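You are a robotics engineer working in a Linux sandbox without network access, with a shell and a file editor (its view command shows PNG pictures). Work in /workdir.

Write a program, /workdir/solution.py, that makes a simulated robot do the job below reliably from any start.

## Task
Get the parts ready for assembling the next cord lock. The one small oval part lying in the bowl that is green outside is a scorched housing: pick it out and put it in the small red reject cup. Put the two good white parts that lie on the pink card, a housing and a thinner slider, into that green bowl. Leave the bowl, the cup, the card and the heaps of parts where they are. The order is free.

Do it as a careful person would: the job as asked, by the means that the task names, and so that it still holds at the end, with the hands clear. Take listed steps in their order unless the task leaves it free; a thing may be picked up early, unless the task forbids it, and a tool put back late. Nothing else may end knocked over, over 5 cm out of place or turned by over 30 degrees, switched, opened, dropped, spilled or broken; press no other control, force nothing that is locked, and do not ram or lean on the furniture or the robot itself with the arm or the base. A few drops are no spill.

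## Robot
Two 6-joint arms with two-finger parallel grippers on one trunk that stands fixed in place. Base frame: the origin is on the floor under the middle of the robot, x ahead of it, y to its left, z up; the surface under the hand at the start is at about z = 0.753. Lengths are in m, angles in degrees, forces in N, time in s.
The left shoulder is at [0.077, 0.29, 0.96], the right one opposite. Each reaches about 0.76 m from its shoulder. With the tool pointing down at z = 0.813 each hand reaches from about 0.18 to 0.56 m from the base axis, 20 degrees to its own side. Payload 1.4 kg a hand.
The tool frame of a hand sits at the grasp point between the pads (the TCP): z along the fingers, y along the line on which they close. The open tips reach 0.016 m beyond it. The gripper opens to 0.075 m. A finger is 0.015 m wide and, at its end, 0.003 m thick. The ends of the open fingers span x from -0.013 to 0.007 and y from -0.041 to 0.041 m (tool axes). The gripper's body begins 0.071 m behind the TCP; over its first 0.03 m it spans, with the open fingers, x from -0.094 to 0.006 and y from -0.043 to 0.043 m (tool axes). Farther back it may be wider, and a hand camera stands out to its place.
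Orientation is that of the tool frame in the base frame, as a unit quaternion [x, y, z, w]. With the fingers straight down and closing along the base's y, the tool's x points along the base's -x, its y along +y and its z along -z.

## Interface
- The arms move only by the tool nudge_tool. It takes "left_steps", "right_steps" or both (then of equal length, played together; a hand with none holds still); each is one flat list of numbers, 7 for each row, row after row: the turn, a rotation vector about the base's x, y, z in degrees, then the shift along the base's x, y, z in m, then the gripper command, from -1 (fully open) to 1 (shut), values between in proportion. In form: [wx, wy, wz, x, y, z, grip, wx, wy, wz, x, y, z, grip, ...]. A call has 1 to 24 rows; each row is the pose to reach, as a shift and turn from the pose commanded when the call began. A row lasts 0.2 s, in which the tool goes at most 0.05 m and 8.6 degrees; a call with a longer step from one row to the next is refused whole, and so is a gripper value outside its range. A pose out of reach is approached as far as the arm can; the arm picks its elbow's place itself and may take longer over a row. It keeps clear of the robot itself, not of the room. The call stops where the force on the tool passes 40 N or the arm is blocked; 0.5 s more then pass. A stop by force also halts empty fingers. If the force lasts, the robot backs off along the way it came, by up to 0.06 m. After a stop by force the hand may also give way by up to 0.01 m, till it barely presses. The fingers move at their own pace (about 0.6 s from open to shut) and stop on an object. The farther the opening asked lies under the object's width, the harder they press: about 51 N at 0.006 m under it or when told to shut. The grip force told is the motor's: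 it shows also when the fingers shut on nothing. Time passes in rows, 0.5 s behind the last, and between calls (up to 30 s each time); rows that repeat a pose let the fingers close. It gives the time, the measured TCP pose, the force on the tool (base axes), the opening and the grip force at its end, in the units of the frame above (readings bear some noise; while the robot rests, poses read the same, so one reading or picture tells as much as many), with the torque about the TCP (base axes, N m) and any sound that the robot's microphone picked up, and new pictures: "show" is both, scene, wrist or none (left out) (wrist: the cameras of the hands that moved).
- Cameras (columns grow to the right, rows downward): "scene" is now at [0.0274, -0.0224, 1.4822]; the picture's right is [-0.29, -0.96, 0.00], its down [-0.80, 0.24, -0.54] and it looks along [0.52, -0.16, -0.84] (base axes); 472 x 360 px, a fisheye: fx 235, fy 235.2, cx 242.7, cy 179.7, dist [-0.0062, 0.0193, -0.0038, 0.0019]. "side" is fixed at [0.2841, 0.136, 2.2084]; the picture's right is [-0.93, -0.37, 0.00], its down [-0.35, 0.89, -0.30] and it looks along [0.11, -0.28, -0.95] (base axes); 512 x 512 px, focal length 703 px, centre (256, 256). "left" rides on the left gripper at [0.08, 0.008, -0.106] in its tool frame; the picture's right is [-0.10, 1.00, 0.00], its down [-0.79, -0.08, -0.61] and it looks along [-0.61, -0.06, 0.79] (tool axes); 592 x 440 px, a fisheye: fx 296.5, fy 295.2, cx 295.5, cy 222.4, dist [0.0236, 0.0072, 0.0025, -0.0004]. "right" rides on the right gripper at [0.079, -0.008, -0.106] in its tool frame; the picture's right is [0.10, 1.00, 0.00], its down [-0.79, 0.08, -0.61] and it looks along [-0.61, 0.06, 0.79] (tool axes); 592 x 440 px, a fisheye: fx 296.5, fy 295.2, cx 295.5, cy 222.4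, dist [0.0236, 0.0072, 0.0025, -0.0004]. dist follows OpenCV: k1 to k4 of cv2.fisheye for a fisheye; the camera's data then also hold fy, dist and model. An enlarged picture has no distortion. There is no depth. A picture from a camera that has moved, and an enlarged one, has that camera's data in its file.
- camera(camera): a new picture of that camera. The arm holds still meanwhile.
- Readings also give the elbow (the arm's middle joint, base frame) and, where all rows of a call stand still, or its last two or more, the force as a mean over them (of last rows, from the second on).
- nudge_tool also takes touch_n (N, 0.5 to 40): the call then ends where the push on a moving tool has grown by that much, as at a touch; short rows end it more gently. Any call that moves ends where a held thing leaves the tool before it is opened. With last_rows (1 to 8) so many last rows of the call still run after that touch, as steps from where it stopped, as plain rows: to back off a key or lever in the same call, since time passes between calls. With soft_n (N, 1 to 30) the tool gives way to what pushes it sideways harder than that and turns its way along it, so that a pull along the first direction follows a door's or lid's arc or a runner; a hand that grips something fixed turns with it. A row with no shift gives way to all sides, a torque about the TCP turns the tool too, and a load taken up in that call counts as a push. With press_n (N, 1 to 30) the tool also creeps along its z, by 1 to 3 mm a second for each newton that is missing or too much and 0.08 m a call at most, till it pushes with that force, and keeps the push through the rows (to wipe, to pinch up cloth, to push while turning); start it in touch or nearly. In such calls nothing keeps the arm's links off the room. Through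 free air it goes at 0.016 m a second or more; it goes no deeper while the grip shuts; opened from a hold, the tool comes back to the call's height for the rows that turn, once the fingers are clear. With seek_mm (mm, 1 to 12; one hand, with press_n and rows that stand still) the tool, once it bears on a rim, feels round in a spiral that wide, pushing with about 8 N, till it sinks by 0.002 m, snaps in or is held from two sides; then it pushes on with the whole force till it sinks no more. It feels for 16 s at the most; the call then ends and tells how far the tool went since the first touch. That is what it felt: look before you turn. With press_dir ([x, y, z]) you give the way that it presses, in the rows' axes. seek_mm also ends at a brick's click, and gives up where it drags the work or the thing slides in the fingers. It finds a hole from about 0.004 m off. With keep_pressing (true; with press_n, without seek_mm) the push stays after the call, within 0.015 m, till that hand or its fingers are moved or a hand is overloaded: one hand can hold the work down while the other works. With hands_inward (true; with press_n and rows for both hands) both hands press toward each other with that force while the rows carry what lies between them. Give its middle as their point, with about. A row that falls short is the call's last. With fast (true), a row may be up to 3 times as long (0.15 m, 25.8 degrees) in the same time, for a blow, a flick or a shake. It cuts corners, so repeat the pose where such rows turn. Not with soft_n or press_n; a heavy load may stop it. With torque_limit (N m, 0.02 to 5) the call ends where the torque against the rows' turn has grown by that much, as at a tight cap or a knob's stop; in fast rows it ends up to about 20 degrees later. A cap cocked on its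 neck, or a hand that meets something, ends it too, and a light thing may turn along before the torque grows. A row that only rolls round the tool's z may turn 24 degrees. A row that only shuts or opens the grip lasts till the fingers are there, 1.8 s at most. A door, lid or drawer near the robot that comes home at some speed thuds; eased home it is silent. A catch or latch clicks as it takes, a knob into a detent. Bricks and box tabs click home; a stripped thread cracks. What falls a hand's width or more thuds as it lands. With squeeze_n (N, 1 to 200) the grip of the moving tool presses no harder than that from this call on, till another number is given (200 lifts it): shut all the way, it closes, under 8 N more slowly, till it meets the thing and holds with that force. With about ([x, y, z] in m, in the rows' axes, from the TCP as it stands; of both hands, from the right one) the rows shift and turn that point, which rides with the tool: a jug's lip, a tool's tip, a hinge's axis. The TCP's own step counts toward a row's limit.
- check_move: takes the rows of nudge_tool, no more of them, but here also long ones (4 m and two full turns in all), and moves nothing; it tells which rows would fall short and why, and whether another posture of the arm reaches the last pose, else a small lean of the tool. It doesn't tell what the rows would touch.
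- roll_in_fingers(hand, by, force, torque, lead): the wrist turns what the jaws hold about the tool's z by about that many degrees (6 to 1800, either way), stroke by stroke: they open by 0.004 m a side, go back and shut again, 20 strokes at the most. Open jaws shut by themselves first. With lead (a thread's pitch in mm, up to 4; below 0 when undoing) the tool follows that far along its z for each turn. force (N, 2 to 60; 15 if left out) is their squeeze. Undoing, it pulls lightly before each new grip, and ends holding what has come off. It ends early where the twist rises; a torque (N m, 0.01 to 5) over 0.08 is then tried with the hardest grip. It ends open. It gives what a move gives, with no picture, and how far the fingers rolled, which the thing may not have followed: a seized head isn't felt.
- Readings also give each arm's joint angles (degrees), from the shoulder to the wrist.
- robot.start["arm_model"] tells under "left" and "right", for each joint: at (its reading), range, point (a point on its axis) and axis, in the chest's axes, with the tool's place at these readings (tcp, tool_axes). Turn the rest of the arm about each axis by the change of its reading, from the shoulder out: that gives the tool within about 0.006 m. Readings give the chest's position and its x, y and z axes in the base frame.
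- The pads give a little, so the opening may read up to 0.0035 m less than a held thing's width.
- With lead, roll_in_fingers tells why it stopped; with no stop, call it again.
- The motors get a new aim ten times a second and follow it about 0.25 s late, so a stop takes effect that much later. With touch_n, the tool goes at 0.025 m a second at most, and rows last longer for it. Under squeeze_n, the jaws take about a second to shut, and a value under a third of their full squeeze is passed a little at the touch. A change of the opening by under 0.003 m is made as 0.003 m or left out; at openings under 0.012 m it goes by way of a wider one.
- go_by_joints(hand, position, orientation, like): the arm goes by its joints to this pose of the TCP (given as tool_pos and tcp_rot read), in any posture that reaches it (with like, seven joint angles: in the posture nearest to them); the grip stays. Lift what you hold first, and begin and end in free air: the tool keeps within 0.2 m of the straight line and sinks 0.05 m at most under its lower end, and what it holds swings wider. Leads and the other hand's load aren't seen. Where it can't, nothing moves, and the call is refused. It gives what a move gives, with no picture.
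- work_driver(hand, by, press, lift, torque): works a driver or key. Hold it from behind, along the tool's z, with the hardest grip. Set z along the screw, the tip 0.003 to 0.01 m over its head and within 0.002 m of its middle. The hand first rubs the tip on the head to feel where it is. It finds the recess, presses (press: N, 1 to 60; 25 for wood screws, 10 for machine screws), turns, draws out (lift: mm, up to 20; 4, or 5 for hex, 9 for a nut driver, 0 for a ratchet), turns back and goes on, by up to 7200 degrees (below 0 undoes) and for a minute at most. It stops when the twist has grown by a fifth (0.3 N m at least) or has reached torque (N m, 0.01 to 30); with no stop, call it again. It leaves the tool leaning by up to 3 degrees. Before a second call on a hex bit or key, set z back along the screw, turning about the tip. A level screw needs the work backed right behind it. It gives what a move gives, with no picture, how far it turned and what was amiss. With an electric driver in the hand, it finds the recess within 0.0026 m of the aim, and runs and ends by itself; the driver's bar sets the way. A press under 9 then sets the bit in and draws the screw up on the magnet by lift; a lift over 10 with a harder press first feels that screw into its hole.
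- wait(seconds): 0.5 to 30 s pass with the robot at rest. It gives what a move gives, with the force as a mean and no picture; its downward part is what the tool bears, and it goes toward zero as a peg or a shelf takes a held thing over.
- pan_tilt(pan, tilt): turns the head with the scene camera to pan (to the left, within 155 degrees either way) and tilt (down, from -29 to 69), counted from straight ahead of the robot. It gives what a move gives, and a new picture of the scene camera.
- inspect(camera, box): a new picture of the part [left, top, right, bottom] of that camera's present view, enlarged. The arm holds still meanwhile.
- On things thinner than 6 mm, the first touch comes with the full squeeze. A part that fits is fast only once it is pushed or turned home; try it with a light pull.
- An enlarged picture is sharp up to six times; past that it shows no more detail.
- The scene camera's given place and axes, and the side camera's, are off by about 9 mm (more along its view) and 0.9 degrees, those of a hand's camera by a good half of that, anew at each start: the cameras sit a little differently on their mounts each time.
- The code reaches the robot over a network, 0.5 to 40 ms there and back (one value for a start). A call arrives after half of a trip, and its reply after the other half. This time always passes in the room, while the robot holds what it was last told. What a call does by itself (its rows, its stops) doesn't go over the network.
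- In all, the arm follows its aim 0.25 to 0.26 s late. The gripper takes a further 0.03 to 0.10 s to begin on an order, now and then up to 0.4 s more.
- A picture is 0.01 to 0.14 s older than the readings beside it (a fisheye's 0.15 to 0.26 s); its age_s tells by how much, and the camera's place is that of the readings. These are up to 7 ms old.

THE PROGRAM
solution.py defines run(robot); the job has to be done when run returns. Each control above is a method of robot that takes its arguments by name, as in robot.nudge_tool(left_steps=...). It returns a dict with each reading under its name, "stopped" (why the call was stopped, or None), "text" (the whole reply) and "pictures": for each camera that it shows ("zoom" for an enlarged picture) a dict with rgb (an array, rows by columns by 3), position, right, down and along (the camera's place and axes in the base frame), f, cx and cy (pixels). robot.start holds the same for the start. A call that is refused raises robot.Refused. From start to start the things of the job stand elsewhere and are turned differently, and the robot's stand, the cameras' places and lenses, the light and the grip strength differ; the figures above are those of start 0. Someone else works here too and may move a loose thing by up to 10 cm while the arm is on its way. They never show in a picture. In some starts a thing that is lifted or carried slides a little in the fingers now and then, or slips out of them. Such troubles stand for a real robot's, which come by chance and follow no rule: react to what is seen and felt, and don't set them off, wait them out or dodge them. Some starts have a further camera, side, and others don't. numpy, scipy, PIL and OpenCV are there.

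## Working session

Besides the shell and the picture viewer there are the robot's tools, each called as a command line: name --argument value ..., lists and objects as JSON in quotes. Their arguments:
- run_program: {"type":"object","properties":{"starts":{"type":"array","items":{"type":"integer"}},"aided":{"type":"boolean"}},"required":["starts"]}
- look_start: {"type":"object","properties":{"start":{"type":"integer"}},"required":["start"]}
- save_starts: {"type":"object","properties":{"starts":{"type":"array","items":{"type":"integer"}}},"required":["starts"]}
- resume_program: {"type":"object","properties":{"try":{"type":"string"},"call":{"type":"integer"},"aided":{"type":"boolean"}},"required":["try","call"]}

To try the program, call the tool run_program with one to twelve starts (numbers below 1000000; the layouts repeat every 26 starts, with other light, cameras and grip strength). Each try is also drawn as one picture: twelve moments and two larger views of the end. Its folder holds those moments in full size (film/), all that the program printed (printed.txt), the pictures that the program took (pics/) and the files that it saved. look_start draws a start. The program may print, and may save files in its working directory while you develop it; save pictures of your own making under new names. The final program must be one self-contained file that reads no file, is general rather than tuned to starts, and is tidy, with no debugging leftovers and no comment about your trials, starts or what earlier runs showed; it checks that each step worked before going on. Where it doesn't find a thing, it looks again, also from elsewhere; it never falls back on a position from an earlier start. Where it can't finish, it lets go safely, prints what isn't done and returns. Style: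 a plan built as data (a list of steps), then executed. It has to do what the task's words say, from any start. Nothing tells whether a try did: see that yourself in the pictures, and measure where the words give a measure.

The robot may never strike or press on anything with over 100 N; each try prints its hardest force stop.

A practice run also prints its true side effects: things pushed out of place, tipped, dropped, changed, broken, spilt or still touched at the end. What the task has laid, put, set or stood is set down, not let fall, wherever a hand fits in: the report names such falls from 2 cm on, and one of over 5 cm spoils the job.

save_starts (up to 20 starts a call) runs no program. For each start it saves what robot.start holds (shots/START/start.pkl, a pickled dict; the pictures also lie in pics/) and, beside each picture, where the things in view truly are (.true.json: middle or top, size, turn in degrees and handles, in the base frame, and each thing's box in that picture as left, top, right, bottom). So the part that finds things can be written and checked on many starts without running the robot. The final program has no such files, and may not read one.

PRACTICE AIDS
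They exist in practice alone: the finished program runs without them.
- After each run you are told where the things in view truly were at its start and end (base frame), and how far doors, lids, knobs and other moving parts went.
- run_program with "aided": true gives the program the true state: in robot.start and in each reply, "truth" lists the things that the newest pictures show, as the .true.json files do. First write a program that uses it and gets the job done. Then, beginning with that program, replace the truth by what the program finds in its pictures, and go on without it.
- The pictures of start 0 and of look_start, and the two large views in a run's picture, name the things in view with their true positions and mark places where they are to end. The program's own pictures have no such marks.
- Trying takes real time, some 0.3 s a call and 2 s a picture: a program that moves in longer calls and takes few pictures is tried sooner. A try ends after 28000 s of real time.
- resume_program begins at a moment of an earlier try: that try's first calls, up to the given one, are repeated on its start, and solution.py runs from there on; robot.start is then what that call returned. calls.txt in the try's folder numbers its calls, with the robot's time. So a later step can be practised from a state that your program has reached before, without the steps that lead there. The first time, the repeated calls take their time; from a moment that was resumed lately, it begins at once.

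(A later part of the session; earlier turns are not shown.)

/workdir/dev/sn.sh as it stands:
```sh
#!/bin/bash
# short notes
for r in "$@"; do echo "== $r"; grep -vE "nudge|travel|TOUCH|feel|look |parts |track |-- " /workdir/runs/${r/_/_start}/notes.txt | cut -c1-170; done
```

run_program --starts '[0,11,7,19,16,3]' --aided true

```text
start 0: the program ran to its end; ended at 206 s after 151 calls; force stops 0; side effects: slider in work was dropped, not set down; cord lock slider was let fall 6 cm into its place; picture: runs/019_start0/film.png
truly, at the start (base frame, m): scorched cord lock housing middle [0.43, 0.05, 0.761], turned 90.0 degrees; reject cup middle [0.309, -0.125, 0.768], turned 66.0 degrees; cord lock housing middle [0.53, -0.06, 0.754], turned 90.0 degrees; weighing bowl middle [0.43, 0.05, 0.775], turned 90.0 degrees; cord lock slider middle [0.531, -0.1, 0.753], turned 90.0 degrees; cord lock housing middle [0.77, -0.613, 0.768], turned 10.0 degrees; cord lock housing middle [0.745, -0.606, 0.766], turned -152.0 degrees; cord lock housing middle [0.759, -0.588, 0.769], turned 123.0 degrees; cord lock housing middle [0.783, -0.588, 0.767], turned 174.0 degrees; cord lock housing middle [0.742, -0.579, 0.765], turned 139.0 degrees; cord lock housing middle [0.712, -0.606, 0.759], turned -32.0 degrees; cord lock housing middle [0.764, -0.565, 0.77], turned 23.0 degrees; cord lock housing middle [0.752, -0.536, 0.757], turned -139.0 degrees; cord lock housing middle [0.742, -0.557, 0.76], turned 6.0 degrees; cord lock housing middle [0.725, -0.614, 0.768], turned 114.0 degrees; cord lock housing middle [0.759, -0.532, 0.763], turned -93.0 degrees
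truly, at the end (base frame, m): scorched cord lock housing middle [0.302, -0.125, 0.761], turned -4.0 degrees; reject cup middle [0.309, -0.125, 0.768], turned 66.0 degrees; cord lock housing middle [0.437, 0.051, 0.761], turned 43.0 degrees; weighing bowl middle [0.431, 0.051, 0.775], turned 90.0 degrees; cord lock slider middle [0.447, 0.034, 0.762], turned -37.0 degrees; cord lock housing middle [0.77, -0.613, 0.768], turned 10.0 degrees; cord lock housing middle [0.745, -0.606, 0.766], turned -152.0 degrees; cord lock housing middle [0.759, -0.588, 0.769], turned 123.0 degrees; cord lock housing middle [0.783, -0.588, 0.767], turned 174.0 degrees; cord lock housing middle [0.742, -0.579, 0.765], turned 139.0 degrees; cord lock housing middle [0.712, -0.606, 0.759], turned -32.0 degrees; cord lock housing middle [0.764, -0.565, 0.77], turned 23.0 degrees; cord lock housing middle [0.752, -0.536, 0.757], turned -139.0 degrees; cord lock housing middle [0.742, -0.557, 0.76], turned 6.0 degrees; cord lock housing middle [0.725, -0.614, 0.768], turned 114.0 degrees; cord lock housing middle [0.759, -0.532, 0.763], turned -93.0 degrees
Looking again: the right arm stopped: stopped in row 5 (right hand): the held thing left the tool; the commanded pose is now the measured one.
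Looking again: no hand gets at the slider.
Looking again: no hand gets at the slider.
Looking again: no hand gets at the slider.
Looking again: no hand gets at the slider.
Looking again: no hand gets at the slider.
Looking again: no hand gets at the slider.
Looking again: no hand gets at the slider.
Not done: put the slider in the green bowl (no hand gets at the slider)
robot s 206, calls 152, real s 324

start 11: the program ran to its end; ended at 350 s after 275 calls; force stops 0; side effects: none; picture: runs/019_start11/film.png
truly, at the start (base frame, m): scorched cord lock housing middle [0.53, 0.15, 0.761], turned 90.0 degrees; reject cup middle [0.442, -0.133, 0.768], turned 137.0 degrees; cord lock housing middle [0.63, 0.04, 0.754], turned 90.0 degrees; weighing bowl middle [0.53, 0.15, 0.775], turned 90.0 degrees; cord lock slider middle [0.631, 0.0, 0.753], turned 90.0 degrees; cord lock housing middle [0.87, -0.513, 0.768], turned 10.0 degrees; cord lock housing middle [0.845, -0.506, 0.766], turned -152.0 degrees; cord lock housing middle [0.87, -0.477, 0.763], turned 168.0 degrees; cord lock housing middle [0.859, -0.488, 0.769], turned 123.0 degrees; cord lock housing middle [0.883, -0.488, 0.767], turned 174.0 degrees; cord lock housing middle [0.842, -0.479, 0.765], turned 139.0 degrees; cord lock housing middle [0.812, -0.506, 0.759], turned -32.0 degrees; cord lock housing middle [0.864, -0.465, 0.77], turned 23.0 degrees; cord lock housing middle [0.825, -0.514, 0.768], turned 114.0 degrees; cord lock housing middle [0.859, -0.432, 0.763], turned -93.0 degrees; cord lock housing middle [0.874, -0.448, 0.776], turned 134.0 degrees
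truly, at the end (base frame, m): scorched cord lock housing middle [0.448, -0.15, 0.761], turned -85.0 degrees; reject cup middle [0.442, -0.133, 0.768], turned 137.0 degrees; cord lock housing middle [0.56, 0.142, 0.761], turned 84.0 degrees; weighing bowl middle [0.538, 0.149, 0.775], turned 93.0 degrees; cord lock slider middle [0.545, 0.147, 0.76], turned 82.0 degrees; cord lock housing middle [0.87, -0.513, 0.768], turned 10.0 degrees; cord lock housing middle [0.845, -0.506, 0.766], turned -152.0 degrees; cord lock housing middle [0.87, -0.477, 0.763], turned 168.0 degrees; cord lock housing middle [0.859, -0.488, 0.769], turned 123.0 degrees; cord lock housing middle [0.883, -0.488, 0.767], turned 174.0 degrees; cord lock housing middle [0.842, -0.479, 0.765], turned 139.0 degrees; cord lock housing middle [0.812, -0.506, 0.759], turned -32.0 degrees; cord lock housing middle [0.864, -0.465, 0.77], turned 23.0 degrees; cord lock housing middle [0.825, -0.514, 0.768], turned 114.0 degrees; cord lock housing middle [0.859, -0.432, 0.763], turned -93.0 degrees; cord lock housing middle [0.874, -0.448, 0.776], turned 134.0 degrees
Looking again: the fingers don't have the slider by its sides.
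Looking again: the fingers don't have the slider by its sides.
Done.
robot s 350, calls 276, real s 495

start 7: the program ran to its end; ended at 258 s after 199 calls; force stops 0; side effects: none; picture: runs/019_start7/film.png
truly, at the start (base frame, m): scorched cord lock housing middle [0.48, 0.0, 0.761], turned 90.0 degrees; reject cup middle [0.436, -0.176, 0.768], turned -92.0 degrees; cord lock housing middle [0.58, -0.11, 0.754], turned 90.0 degrees; weighing bowl middle [0.48, 0.0, 0.775], turned 90.0 degrees; cord lock slider middle [0.581, -0.15, 0.753], turned 90.0 degrees; cord lock housing middle [0.82, -0.663, 0.768], turned 10.0 degrees; cord lock housing middle [0.795, -0.656, 0.766], turned -152.0 degrees; cord lock housing middle [0.82, -0.627, 0.763], turned 168.0 degrees; cord lock housing middle [0.825, -0.658, 0.76], turned -83.0 degrees; cord lock housing middle [0.809, -0.638, 0.769], turned 123.0 degrees; cord lock housing middle [0.833, -0.638, 0.767], turned 174.0 degrees; cord lock housing middle [0.792, -0.629, 0.765], turned 139.0 degrees; cord lock housing middle [0.762, -0.656, 0.759], turned -32.0 degrees; cord lock housing middle [0.814, -0.615, 0.77], turned 23.0 degrees; cord lock housing middle [0.802, -0.586, 0.757], turned -139.0 degrees; cord lock housing middle [0.792, -0.607, 0.76], turned 6.0 degrees
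truly, at the end (base frame, m): scorched cord lock housing middle [0.457, -0.171, 0.761], turned 17.0 degrees; reject cup middle [0.446, -0.173, 0.768], turned -94.0 degrees; cord lock housing middle [0.488, -0.004, 0.761], turned 42.0 degrees; weighing bowl middle [0.48, 0.0, 0.775], turned 90.0 degrees; cord lock slider middle [0.47, 0.008, 0.76], turned 97.0 degrees; cord lock housing middle [0.82, -0.663, 0.768], turned 10.0 degrees; cord lock housing middle [0.795, -0.656, 0.766], turned -152.0 degrees; cord lock housing middle [0.82, -0.627, 0.763], turned 168.0 degrees; cord lock housing middle [0.825, -0.658, 0.76], turned -83.0 degrees; cord lock housing middle [0.809, -0.638, 0.769], turned 123.0 degrees; cord lock housing middle [0.833, -0.638, 0.767], turned 174.0 degrees; cord lock housing middle [0.792, -0.629, 0.765], turned 139.0 degrees; cord lock housing middle [0.762, -0.656, 0.759], turned -32.0 degrees; cord lock housing middle [0.814, -0.615, 0.77], turned 23.0 degrees; cord lock housing middle [0.802, -0.586, 0.757], turned -139.0 degrees; cord lock housing middle [0.792, -0.607, 0.76], turned 6.0 degrees
Looking again: the fingers don't have the good housing by its sides.
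Done.
robot s 258, calls 200, real s 395

start 19: the program ran to its end; ended at 248 s after 203 calls; force stops 0; side effects: none; picture: runs/019_start19/film.png
truly, at the start (base frame, m): scorched cord lock housing middle [0.339, -0.269, 0.761], turned 45.0 degrees; reject cup middle [0.202, -0.214, 0.768], turned -8.0 degrees; cord lock housing middle [0.332, -0.417, 0.754], turned 45.0 degrees; weighing bowl middle [0.339, -0.269, 0.775], turned 45.0 degrees; cord lock slider middle [0.305, -0.446, 0.753], turned 45.0 degrees; cord lock housing middle [0.111, -0.978, 0.768], turned -35.0 degrees; cord lock housing middle [0.098, -0.955, 0.766], turned 163.0 degrees; cord lock housing middle [0.1, -0.942, 0.76], turned -147.0 degrees; cord lock housing middle [0.136, -0.953, 0.763], turned 123.0 degrees; cord lock housing middle [0.12, -0.953, 0.769], turned 78.0 degrees; cord lock housing middle [0.138, -0.97, 0.767], turned 129.0 degrees; cord lock housing middle [0.115, -0.934, 0.765], turned 94.0 degrees; cord lock housing middle [0.074, -0.932, 0.759], turned -77.0 degrees; cord lock housing middle [0.074, -0.96, 0.766], turned -104.0 degrees; cord lock housing middle [0.14, -0.94, 0.77], turned -22.0 degrees; cord lock housing middle [0.13, -0.918, 0.76], turned -39.0 degrees
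truly, at the end (base frame, m): scorched cord lock housing middle [0.425, -0.007, 0.753], turned 39.0 degrees; reject cup middle [0.202, -0.214, 0.768], turned -8.0 degrees; cord lock housing middle [0.341, -0.26, 0.761], turned 2.0 degrees; weighing bowl middle [0.34, -0.269, 0.775], turned 45.0 degrees; cord lock slider middle [0.342, -0.286, 0.76], turned -54.0 degrees; cord lock housing middle [0.111, -0.978, 0.768], turned -35.0 degrees; cord lock housing middle [0.098, -0.955, 0.766], turned 163.0 degrees; cord lock housing middle [0.1, -0.942, 0.76], turned -147.0 degrees; cord lock housing middle [0.136, -0.953, 0.763], turned 123.0 degrees; cord lock housing middle [0.12, -0.953, 0.769], turned 78.0 degrees; cord lock housing middle [0.138, -0.97, 0.767], turned 129.0 degrees; cord lock housing middle [0.115, -0.934, 0.765], turned 94.0 degrees; cord lock housing middle [0.074, -0.932, 0.759], turned -77.0 degrees; cord lock housing middle [0.074, -0.96, 0.766], turned -104.0 degrees; cord lock housing middle [0.14, -0.94, 0.77], turned -22.0 degrees; cord lock housing middle [0.153, -0.911, 0.757], turned 176.0 degrees
Looking again: the right arm doesn't get to its place.
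Looking again: the right arm doesn't get to its place.
Looking again: the right arm doesn't get to its place.
Looking again: the right arm doesn't get to its place.
Looking again: the right arm doesn't get to its place.
Looking again: the right arm doesn't get to its place.
Looking again: the right arm doesn't get to its place.
Looking again: the right arm doesn't get to its place.
Not done: put the scorched housing in the red cup (the right arm doesn't get to its place)
robot s 248, calls 204, real s 400

start 16: the program ran to its end; ended at 255 s after 195 calls; force stops 0; side effects: slider in work was dropped, not set down; cord lock slider was let fall 6 cm into its place; picture: runs/019_start16/film.png
truly, at the start (base frame, m): scorched cord lock housing middle [0.43, 0.05, 0.761], turned 90.0 degrees; reject cup middle [0.414, -0.087, 0.768], turned -38.0 degrees; cord lock housing middle [0.53, -0.06, 0.754], turned 90.0 degrees; weighing bowl middle [0.43, 0.05, 0.775], turned 90.0 degrees; cord lock slider middle [0.531, -0.1, 0.753], turned 90.0 degrees; cord lock housing middle [0.77, -0.613, 0.768], turned 10.0 degrees; cord lock housing middle [0.745, -0.606, 0.766], turned -152.0 degrees; cord lock housing middle [0.77, -0.577, 0.763], turned 168.0 degrees; cord lock housing middle [0.759, -0.588, 0.769], turned 123.0 degrees; cord lock housing middle [0.783, -0.588, 0.767], turned 174.0 degrees; cord lock housing middle [0.742, -0.579, 0.765], turned 139.0 degrees; cord lock housing middle [0.712, -0.606, 0.759], turned -32.0 degrees; cord lock housing middle [0.731, -0.626, 0.766], turned -59.0 degrees; cord lock housing middle [0.764, -0.565, 0.77], turned 23.0 degrees; cord lock housing middle [0.752, -0.536, 0.757], turned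 -139.0 degrees; cord lock housing middle [0.742, -0.557, 0.76], turned 6.0 degrees
truly, at the end (base frame, m): scorched cord lock housing middle [0.424, -0.075, 0.761], turned 51.0 degrees; reject cup middle [0.415, -0.085, 0.768], turned -38.0 degrees; cord lock housing middle [0.438, 0.045, 0.761], turned 41.0 degrees; weighing bowl middle [0.43, 0.05, 0.775], turned 90.0 degrees; cord lock slider middle [0.423, 0.055, 0.76], turned 50.0 degrees; cord lock housing middle [0.77, -0.613, 0.768], turned 10.0 degrees; cord lock housing middle [0.745, -0.606, 0.766], turned -152.0 degrees; cord lock housing middle [0.77, -0.577, 0.763], turned 168.0 degrees; cord lock housing middle [0.759, -0.588, 0.769], turned 123.0 degrees; cord lock housing middle [0.783, -0.588, 0.767], turned 174.0 degrees; cord lock housing middle [0.742, -0.579, 0.765], turned 139.0 degrees; cord lock housing middle [0.712, -0.606, 0.759], turned -32.0 degrees; cord lock housing middle [0.731, -0.626, 0.766], turned -59.0 degrees; cord lock housing middle [0.764, -0.565, 0.77], turned 23.0 degrees; cord lock housing middle [0.742, -0.557, 0.76], turned 6.0 degrees; cord lock housing middle [0.725, -0.614, 0.768], turned 114.0 degrees
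Looking again: the right arm stopped: stopped in row 8 (right hand): the held thing left the tool; the commanded pose is now the measured one.
Done.
robot s 255, calls 196, real s 401

start 3: the program ran to its end; ended at 249 s after 183 calls; force stops 0; side effects: none; picture: runs/019_start3/film.png
truly, at the start (base frame, m): scorched cord lock housing middle [0.43, 0.05, 0.761], turned 90.0 degrees; reject cup middle [0.425, -0.214, 0.768], turned -155.0 degrees; cord lock housing middle [0.53, -0.06, 0.754], turned 90.0 degrees; weighing bowl middle [0.43, 0.05, 0.775], turned 90.0 degrees; cord lock slider middle [0.531, -0.1, 0.753], turned 90.0 degrees; cord lock housing middle [0.77, -0.613, 0.768], turned 10.0 degrees; cord lock housing middle [0.744, -0.606, 0.766], turned -152.0 degrees; cord lock housing middle [0.759, -0.589, 0.769], turned 123.0 degrees; cord lock housing middle [0.783, -0.588, 0.767], turned 174.0 degrees; cord lock housing middle [0.742, -0.579, 0.765], turned 139.0 degrees; cord lock housing middle [0.712, -0.607, 0.759], turned -32.0 degrees; cord lock housing middle [0.731, -0.627, 0.766], turned -59.0 degrees; cord lock housing middle [0.764, -0.565, 0.77], turned 23.0 degrees; cord lock housing middle [0.752, -0.536, 0.757], turned -139.0 degrees; cord lock housing middle [0.741, -0.557, 0.76], turned 6.0 degrees; cord lock housing middle [0.724, -0.614, 0.768], turned 114.0 degrees
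truly, at the end (base frame, m): scorched cord lock housing middle [0.422, -0.233, 0.761], turned 87.0 degrees; reject cup middle [0.425, -0.214, 0.768], turned -155.0 degrees; cord lock housing middle [0.44, 0.05, 0.761], turned 51.0 degrees; weighing bowl middle [0.43, 0.05, 0.775], turned 90.0 degrees; cord lock slider middle [0.413, 0.06, 0.76], turned 117.0 degrees; cord lock housing middle [0.77, -0.613, 0.768], turned 10.0 degrees; cord lock housing middle [0.744, -0.606, 0.766], turned -152.0 degrees; cord lock housing middle [0.759, -0.589, 0.769], turned 123.0 degrees; cord lock housing middle [0.783, -0.588, 0.767], turned 174.0 degrees; cord lock housing middle [0.742, -0.579, 0.765], turned 139.0 degrees; cord lock housing middle [0.712, -0.607, 0.759], turned -32.0 degrees; cord lock housing middle [0.731, -0.627, 0.766], turned -59.0 degrees; cord lock housing middle [0.764, -0.565, 0.77], turned 23.0 degrees; cord lock housing middle [0.752, -0.536, 0.757], turned -139.0 degrees; cord lock housing middle [0.741, -0.557, 0.76], turned 6.0 degrees; cord lock housing middle [0.724, -0.614, 0.768], turned 114.0 degrees
Looking again: the right arm stopped: stopped in row 6 (right hand): the held thing left the tool; the commanded pose is now the measured one.
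Done.
robot s 249, calls 184, real s 400
```

```bash
cd /workdir; for r in 0 16 3; do echo "== $r"; f=runs/019_start$r/notes.txt; n=$(grep -n "left the tool" $f | head -1 | cut -d: -f1); sed -n "$((n-16)),$((n+3))p" $f | cut -c1-165; done
```

```text
== 0
110 146.6    nudge [-3.1 -0.9 -6. ] got [-2.6 -0.5 -4.7] tw [-0.4  0.7  0.2] tip z 4.7 F [1.4 0.3 2.7] op 34.2
111 147.9    nudge [-0. -0. -6.] got [ 0.   0.3 -0.3] tw [-0.  0.  0.] tip z 4.4 F [-3.9 -1.2  3.7] op 34.2
112 149.2    nudge [-0. -0. -6.] got [ 0.  -0.1 -0.2] tw [-0.  0.  0.] tip z 4.2 F [-1.5  0.   5.4] op 34.2
113 150.6    nudge [-0. -0. -6.] got [-0.1  0.  -0.2] tw [-0.  0.  0.] tip z 4.0 F [-0.9 -0.5  7.6] op 34.2
113 150.6 TOUCH miss [-0.4 -0.6 -0.8] [-0.4  0.5  0.1]
113 150.6 feel [2.1 1.7 0. ]
114 150.6 track slider@[526.8 -94.4] 95 - 1.73 from heel [ 3.6 -1.4]
115 152.4    nudge [0. 0. 0.] got [-1.7  0.  -0.2] tw [0. 0. 0.] tip z 3.2 F [-6.  -3.4  8.1] op 20.8
116 152.4 track slider@[527.  -94.3] 95 - 1.63 from heel [3.7 0.7]
116 152.4 STRADDLE [-2.4  0.7]
117 154.3    nudge [0. 0. 0.] got [1.9 1.4 0. ] tw [0. 0. 0.] tip z 3.2 F [-6.1 -1.6  7.1] op 13.4
118 155.4    nudge [0. 0. 0.] got [0. 0. 0.] tw [0. 0. 0.] tip z 3.2 F [-5.7 -2.   5.9] op 13.4
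118 155.4 SHUT 13.4 13.7
119 157.8    nudge [ 0.   0.  82.8] got [-6.8 -2.6 47.3] tw [0. 0. 0.] tip z 50.3 F [ 0.3  0.1 -2. ] op 13.4
120 159.3    nudge [ 0.   0.  35.7] got [-0.2 -1.  34.2] tw [0. 0. 0.] tip z 84.5 F [ 0.3 -0.2 -2.4] op 13.6
120 159.3 -- put_in
122 165.7 !! play the right arm stopped: stopped in row 5 (right hand): the held thing left the tool; the commanded pose is now the measured one
122 165.7 -- recover
124 169.1    nudge [0. 0. 0.] got [ 0.1 -0.1  0. ] tw [0. 0. 0.] tip z 89.7 F [-0.4 -0.2  0.1] op 30.1
124 169.1 -- locate
== 16
126 162.3    nudge [-7.4 -1.8 -6. ] got [-8.1 -2.1 -8.3] tw [-0.6  1.9 -0.1] tip z 6.0 F [-3.5 -0.6  1.2] op 33.5
127 163.6    nudge [ 0.  0. -6.] got [ 0.3  0.3 -2.4] tw [ 0. -0. -0.] tip z 3.6 F [-3.1 -1.2  2.5] op 33.5
128 164.9    nudge [ 0.  0. -6.] got [ 0.   0.  -0.2] tw [ 0. -0. -0.] tip z 3.4 F [-2.4 -1.4  3.7] op 33.5
129 166.2    nudge [ 0.  0. -6.] got [-0.1  0.2 -0.2] tw [ 0. -0. -0.] tip z 3.2 F [-0.2 -1.3  6.4] op 33.8
129 166.2 TOUCH miss [ 0.5 -0.2  0. ] [ 0.3 -0.  -0.2]
129 166.2 feel [-2.7  5.2  1.7]
130 166.2 track slider@[ 527.9 -100.9] 93 - 1.72 from heel [ 6.2 -0.5]
131 167.9    nudge [0. 0. 0.] got [-1.3 -0.1  0.2] tw [0. 0. 0.] tip z 3.5 F [-2.5 -1.4  5.3] op 20.2
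132 167.9 track slider@[ 528.  -100.9] 93 - 1.58 from heel [6.3 0.9]
132 167.9 STRADDLE [0.2 0.8]
133 169.4    nudge [0. 0. 0.] got [0.2 0.2 0. ] tw [0. 0. 0.] tip z 3.5 F [-2.5 -1.8  5.9] op 13.7
134 170.5    nudge [0. 0. 0.] got [0. 0. 0.] tw [0. 0. 0.] tip z 3.5 F [-3.3 -1.4  6.3] op 13.7
134 170.5 SHUT 13.7 14.6
135 172.8    nudge [ 0.   0.  82.5] got [-3.5 -1.  52.1] tw [0. 0. 0.] tip z 55.4 F [-0.3 -0.6 -1.5] op 13.7
136 174.3    nudge [ 0.   0.  30.6] got [-0.7  0.  28.2] tw [0. 0. 0.] tip z 83.6 F [ 1.2  0.4 -2.3] op 13.7
136 174.3 -- put_in
138 181.3 !! play the right arm stopped: stopped in row 8 (right hand): the held thing left the tool; the commanded pose is now the measured one
138 181.3 -- recover
140 184.6    nudge [0. 0. 0.] got [ 0.1 -0.2  0. ] tw [0. 0. 0.] tip z 90.1 F [ 0.4 -0.4 -0.2] op 29.9
140 184.6 -- locate
== 3
124 166.3    nudge [ 2.1  0.6 -6. ] got [ 0.9  0.  -2.9] tw [0.4 0.  0.1] tip z 3.9 F [-7.5 -2.7  1.7] op 34.2
125 167.6    nudge [ 0.  0. -6.] got [-0.1  0.2 -0.2] tw [ 0. -0.  0.] tip z 3.7 F [-6.  -3.3  3.9] op 34.2
126 168.9    nudge [ 0.  0. -6.] got [ 0.3 -0.7 -0.2] tw [ 0. -0.  0.] tip z 3.5 F [-7.1 -2.3  4.5] op 34.2
127 170.3    nudge [ 0.  0. -6.] got [-0.2  0.5 -0.1] tw [ 0. -0.  0.] tip z 3.4 F [-4.4 -2.   6.9] op 34.1
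127 170.3 TOUCH miss [ 1.2  0.6 -0.3] [ 0.2 -0.5  0.1]
127 170.3 feel [ 2.2  1.3 -1.4]
128 170.3 track slider@[ 532.8 -102.4] 86 - 1.73 from heel [5.6 0.5]
129 172.1    nudge [0. 0. 0.] got [ 1.7  0.8 -0.4] tw [0. 0. 0.] tip z 3.0 F [-7.1 -2.6  7.6] op 18.5
130 172.1 track slider@[ 532.3 -102. ] 87 - 1.47 from heel [ 6.1 -1.7]
130 172.1 STRADDLE [ 0.1 -1.8]
131 174.0    nudge [0. 0. 0.] got [0.6 0.3 0. ] tw [0. 0. 0.] tip z 3.0 F [-1.2 -0.5  5.1] op 13.7
132 175.2    nudge [0. 0. 0.] got [0.4 0.2 0. ] tw [0. 0. 0.] tip z 3.0 F [-2.6 -1.5  5.6] op 13.7
132 175.2 SHUT 13.7 12.6
133 177.5    nudge [ 0.  0. 83.] got [-5.3 -2.7 48.2] tw [0. 0. 0.] tip z 51.0 F [ 0.2  0.1 -1.1] op 13.7
134 179.0    nudge [ 0.  0. 35.] got [-0.6  1.5 35.6] tw [0. 0. 0.] tip z 86.6 F [ 2.2 -0.3 -2.5] op 13.7
134 179.0 -- put_in
135 181.2 !! play the right arm stopped: stopped in row 6 (right hand): the held thing left the tool; the commanded pose is now the measured one
135 181.2 -- recover
137 184.6    nudge [0. 0. 0.] got [0. 0. 0.] tw [0. 0. 0.] tip z 93.7 F [2.  0.3 0.8] op 30.0
137 184.6 -- locate
```

```bash
cd /workdir && dev/sn.sh 019_16 | tail -12; dev/sn.sh 019_19 | head -24; dev/sn.sh 019_11
```

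```text
 84 107.8 RELEASE right yaw 43 lean 20 op 25 off [ 5.1 -5.5] cost 0.1
 98 124.4 GRASP right yaw -86 lean 0 op 34 off [0. 0.] cost 0.3
104 134.8 GRASP right yaw -87 lean 0 op 34 off [0. 0.] cost 0.1
132 167.9 STRADDLE [0.2 0.8]
134 170.5 SHUT 13.7 14.6
138 181.3 !! play the right arm stopped: stopped in row 8 (right hand): the held thing left the tool; the commanded pose is now the measured one
142 184.6 GRASP left yaw -29 lean 5 op 36 off [0. 0.] cost 2.2
149 199.4 calibrate left True [ 0.9 -6.1  4.5]
154 204.0 GRASP left yaw -34 lean 5 op 36 off [0. 0.] cost 2.3
167 218.7 STRADDLE [0.  0.1]
169 221.5 SHUT 22.0 8.4
178 231.4 RELEASE left yaw -35 lean 10 op 31 off [-9.3  6.4] cost 0.1
== 019_19
  9   9.9 GRASP right yaw 46 lean 0 op 30 off [0. 0.] cost 0.0
 12  15.3 calibrate right True [-0.5  1.   8.8]
 16  18.9 GRASP right yaw 46 lean 0 op 30 off [0. 0.] cost 0.0
 28  32.6 STRADDLE [ 0.3 -0.7]
 30  35.2 SHUT 16.3 10.1
 89  94.1 RELEASE right yaw 40 lean 5 op 25 off [0. 0.] cost 0.1
104 116.7 GRASP right yaw 45 lean 0 op 37 off [0. 0.] cost 0.0
108 123.5 GRASP right yaw 46 lean 0 op 37 off [0. 0.] cost 0.0
120 137.7 STRADDLE [-2.2 -0.1]
122 140.3 SHUT 16.3 9.0
131 151.3 RELEASE right yaw 7 lean 5 op 25 off [-0.9  7.4] cost 0.1
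146 170.2 GRASP right yaw 46 lean 0 op 34 off [0. 0.] cost 0.0
150 176.9 GRASP right yaw 46 lean 0 op 34 off [0. 0.] cost 0.0
176 209.1 STRADDLE [-0.8  2.1]
178 212.2 SHUT 13.7 15.6
187 226.2 RELEASE right yaw -53 lean 20 op 22 off [ -0.1 -12.5] cost 3.5
== 019_11
  8  13.2 GRASP left yaw 89 lean 0 op 30 off [0. 0.] cost 0.0
 21  32.1 calibrate left True [-7.2 -4.5  8.1]
 26  38.8 GRASP left yaw 92 lean 0 op 30 off [0. 0.] cost 0.0
 39  53.8 STRADDLE [-0.9 -2.5]
 41  56.7 SHUT 16.3 12.2
 54  76.5 RELEASE left yaw -78 lean 30 op 25 off [ 2.  -9.8] cost 3.9
 71  96.9 GRASP left yaw -5 lean 40 op 39 off [0. 0.] cost 8.9
 76 103.8 GRASP left yaw -5 lean 40 op 39 off [0. 0.] cost 8.9
 88 117.9 STRADDLE [ 1.6 -1.7]
 90 120.3 SHUT 25.0 11.9
100 132.7 RELEASE left yaw -18 lean 30 op 34 off [10.7 -3.4] cost 0.8
116 151.1 GRASP left yaw -5 lean 45 op 36 off [0. 0.] cost 11.0
120 156.5 GRASP left yaw -4 lean 45 op 36 off [0. 0.] cost 11.1
149 191.9 STRADDLE [-1.5  0.5]
150 193.7 !! pick_up the fingers don't have the slider by its sides
156 201.1 GRASP left yaw -9 lean 45 op 36 off [0. 0.] cost 12.4
161 206.6 GRASP left yaw -10 lean 45 op 36 off [0. 0.] cost 13.2
188 239.9 STRADDLE [ 2.2 -1.3]
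189 241.8 !! pick_up the fingers don't have the slider by its sides
195 249.2 GRASP left yaw -10 lean 45 op 36 off [0. 0.] cost 13.8
200 254.6 GRASP left yaw -9 lean 45 op 36 off [0. 0.] cost 13.6
244 308.3 STRADDLE [ 1.9 -1.4]
246 311.4 SHUT 22.0 11.1
257 325.7 RELEASE left yaw -18 lean 30 op 31 off [-10.7   3.4] cost 1.1
```

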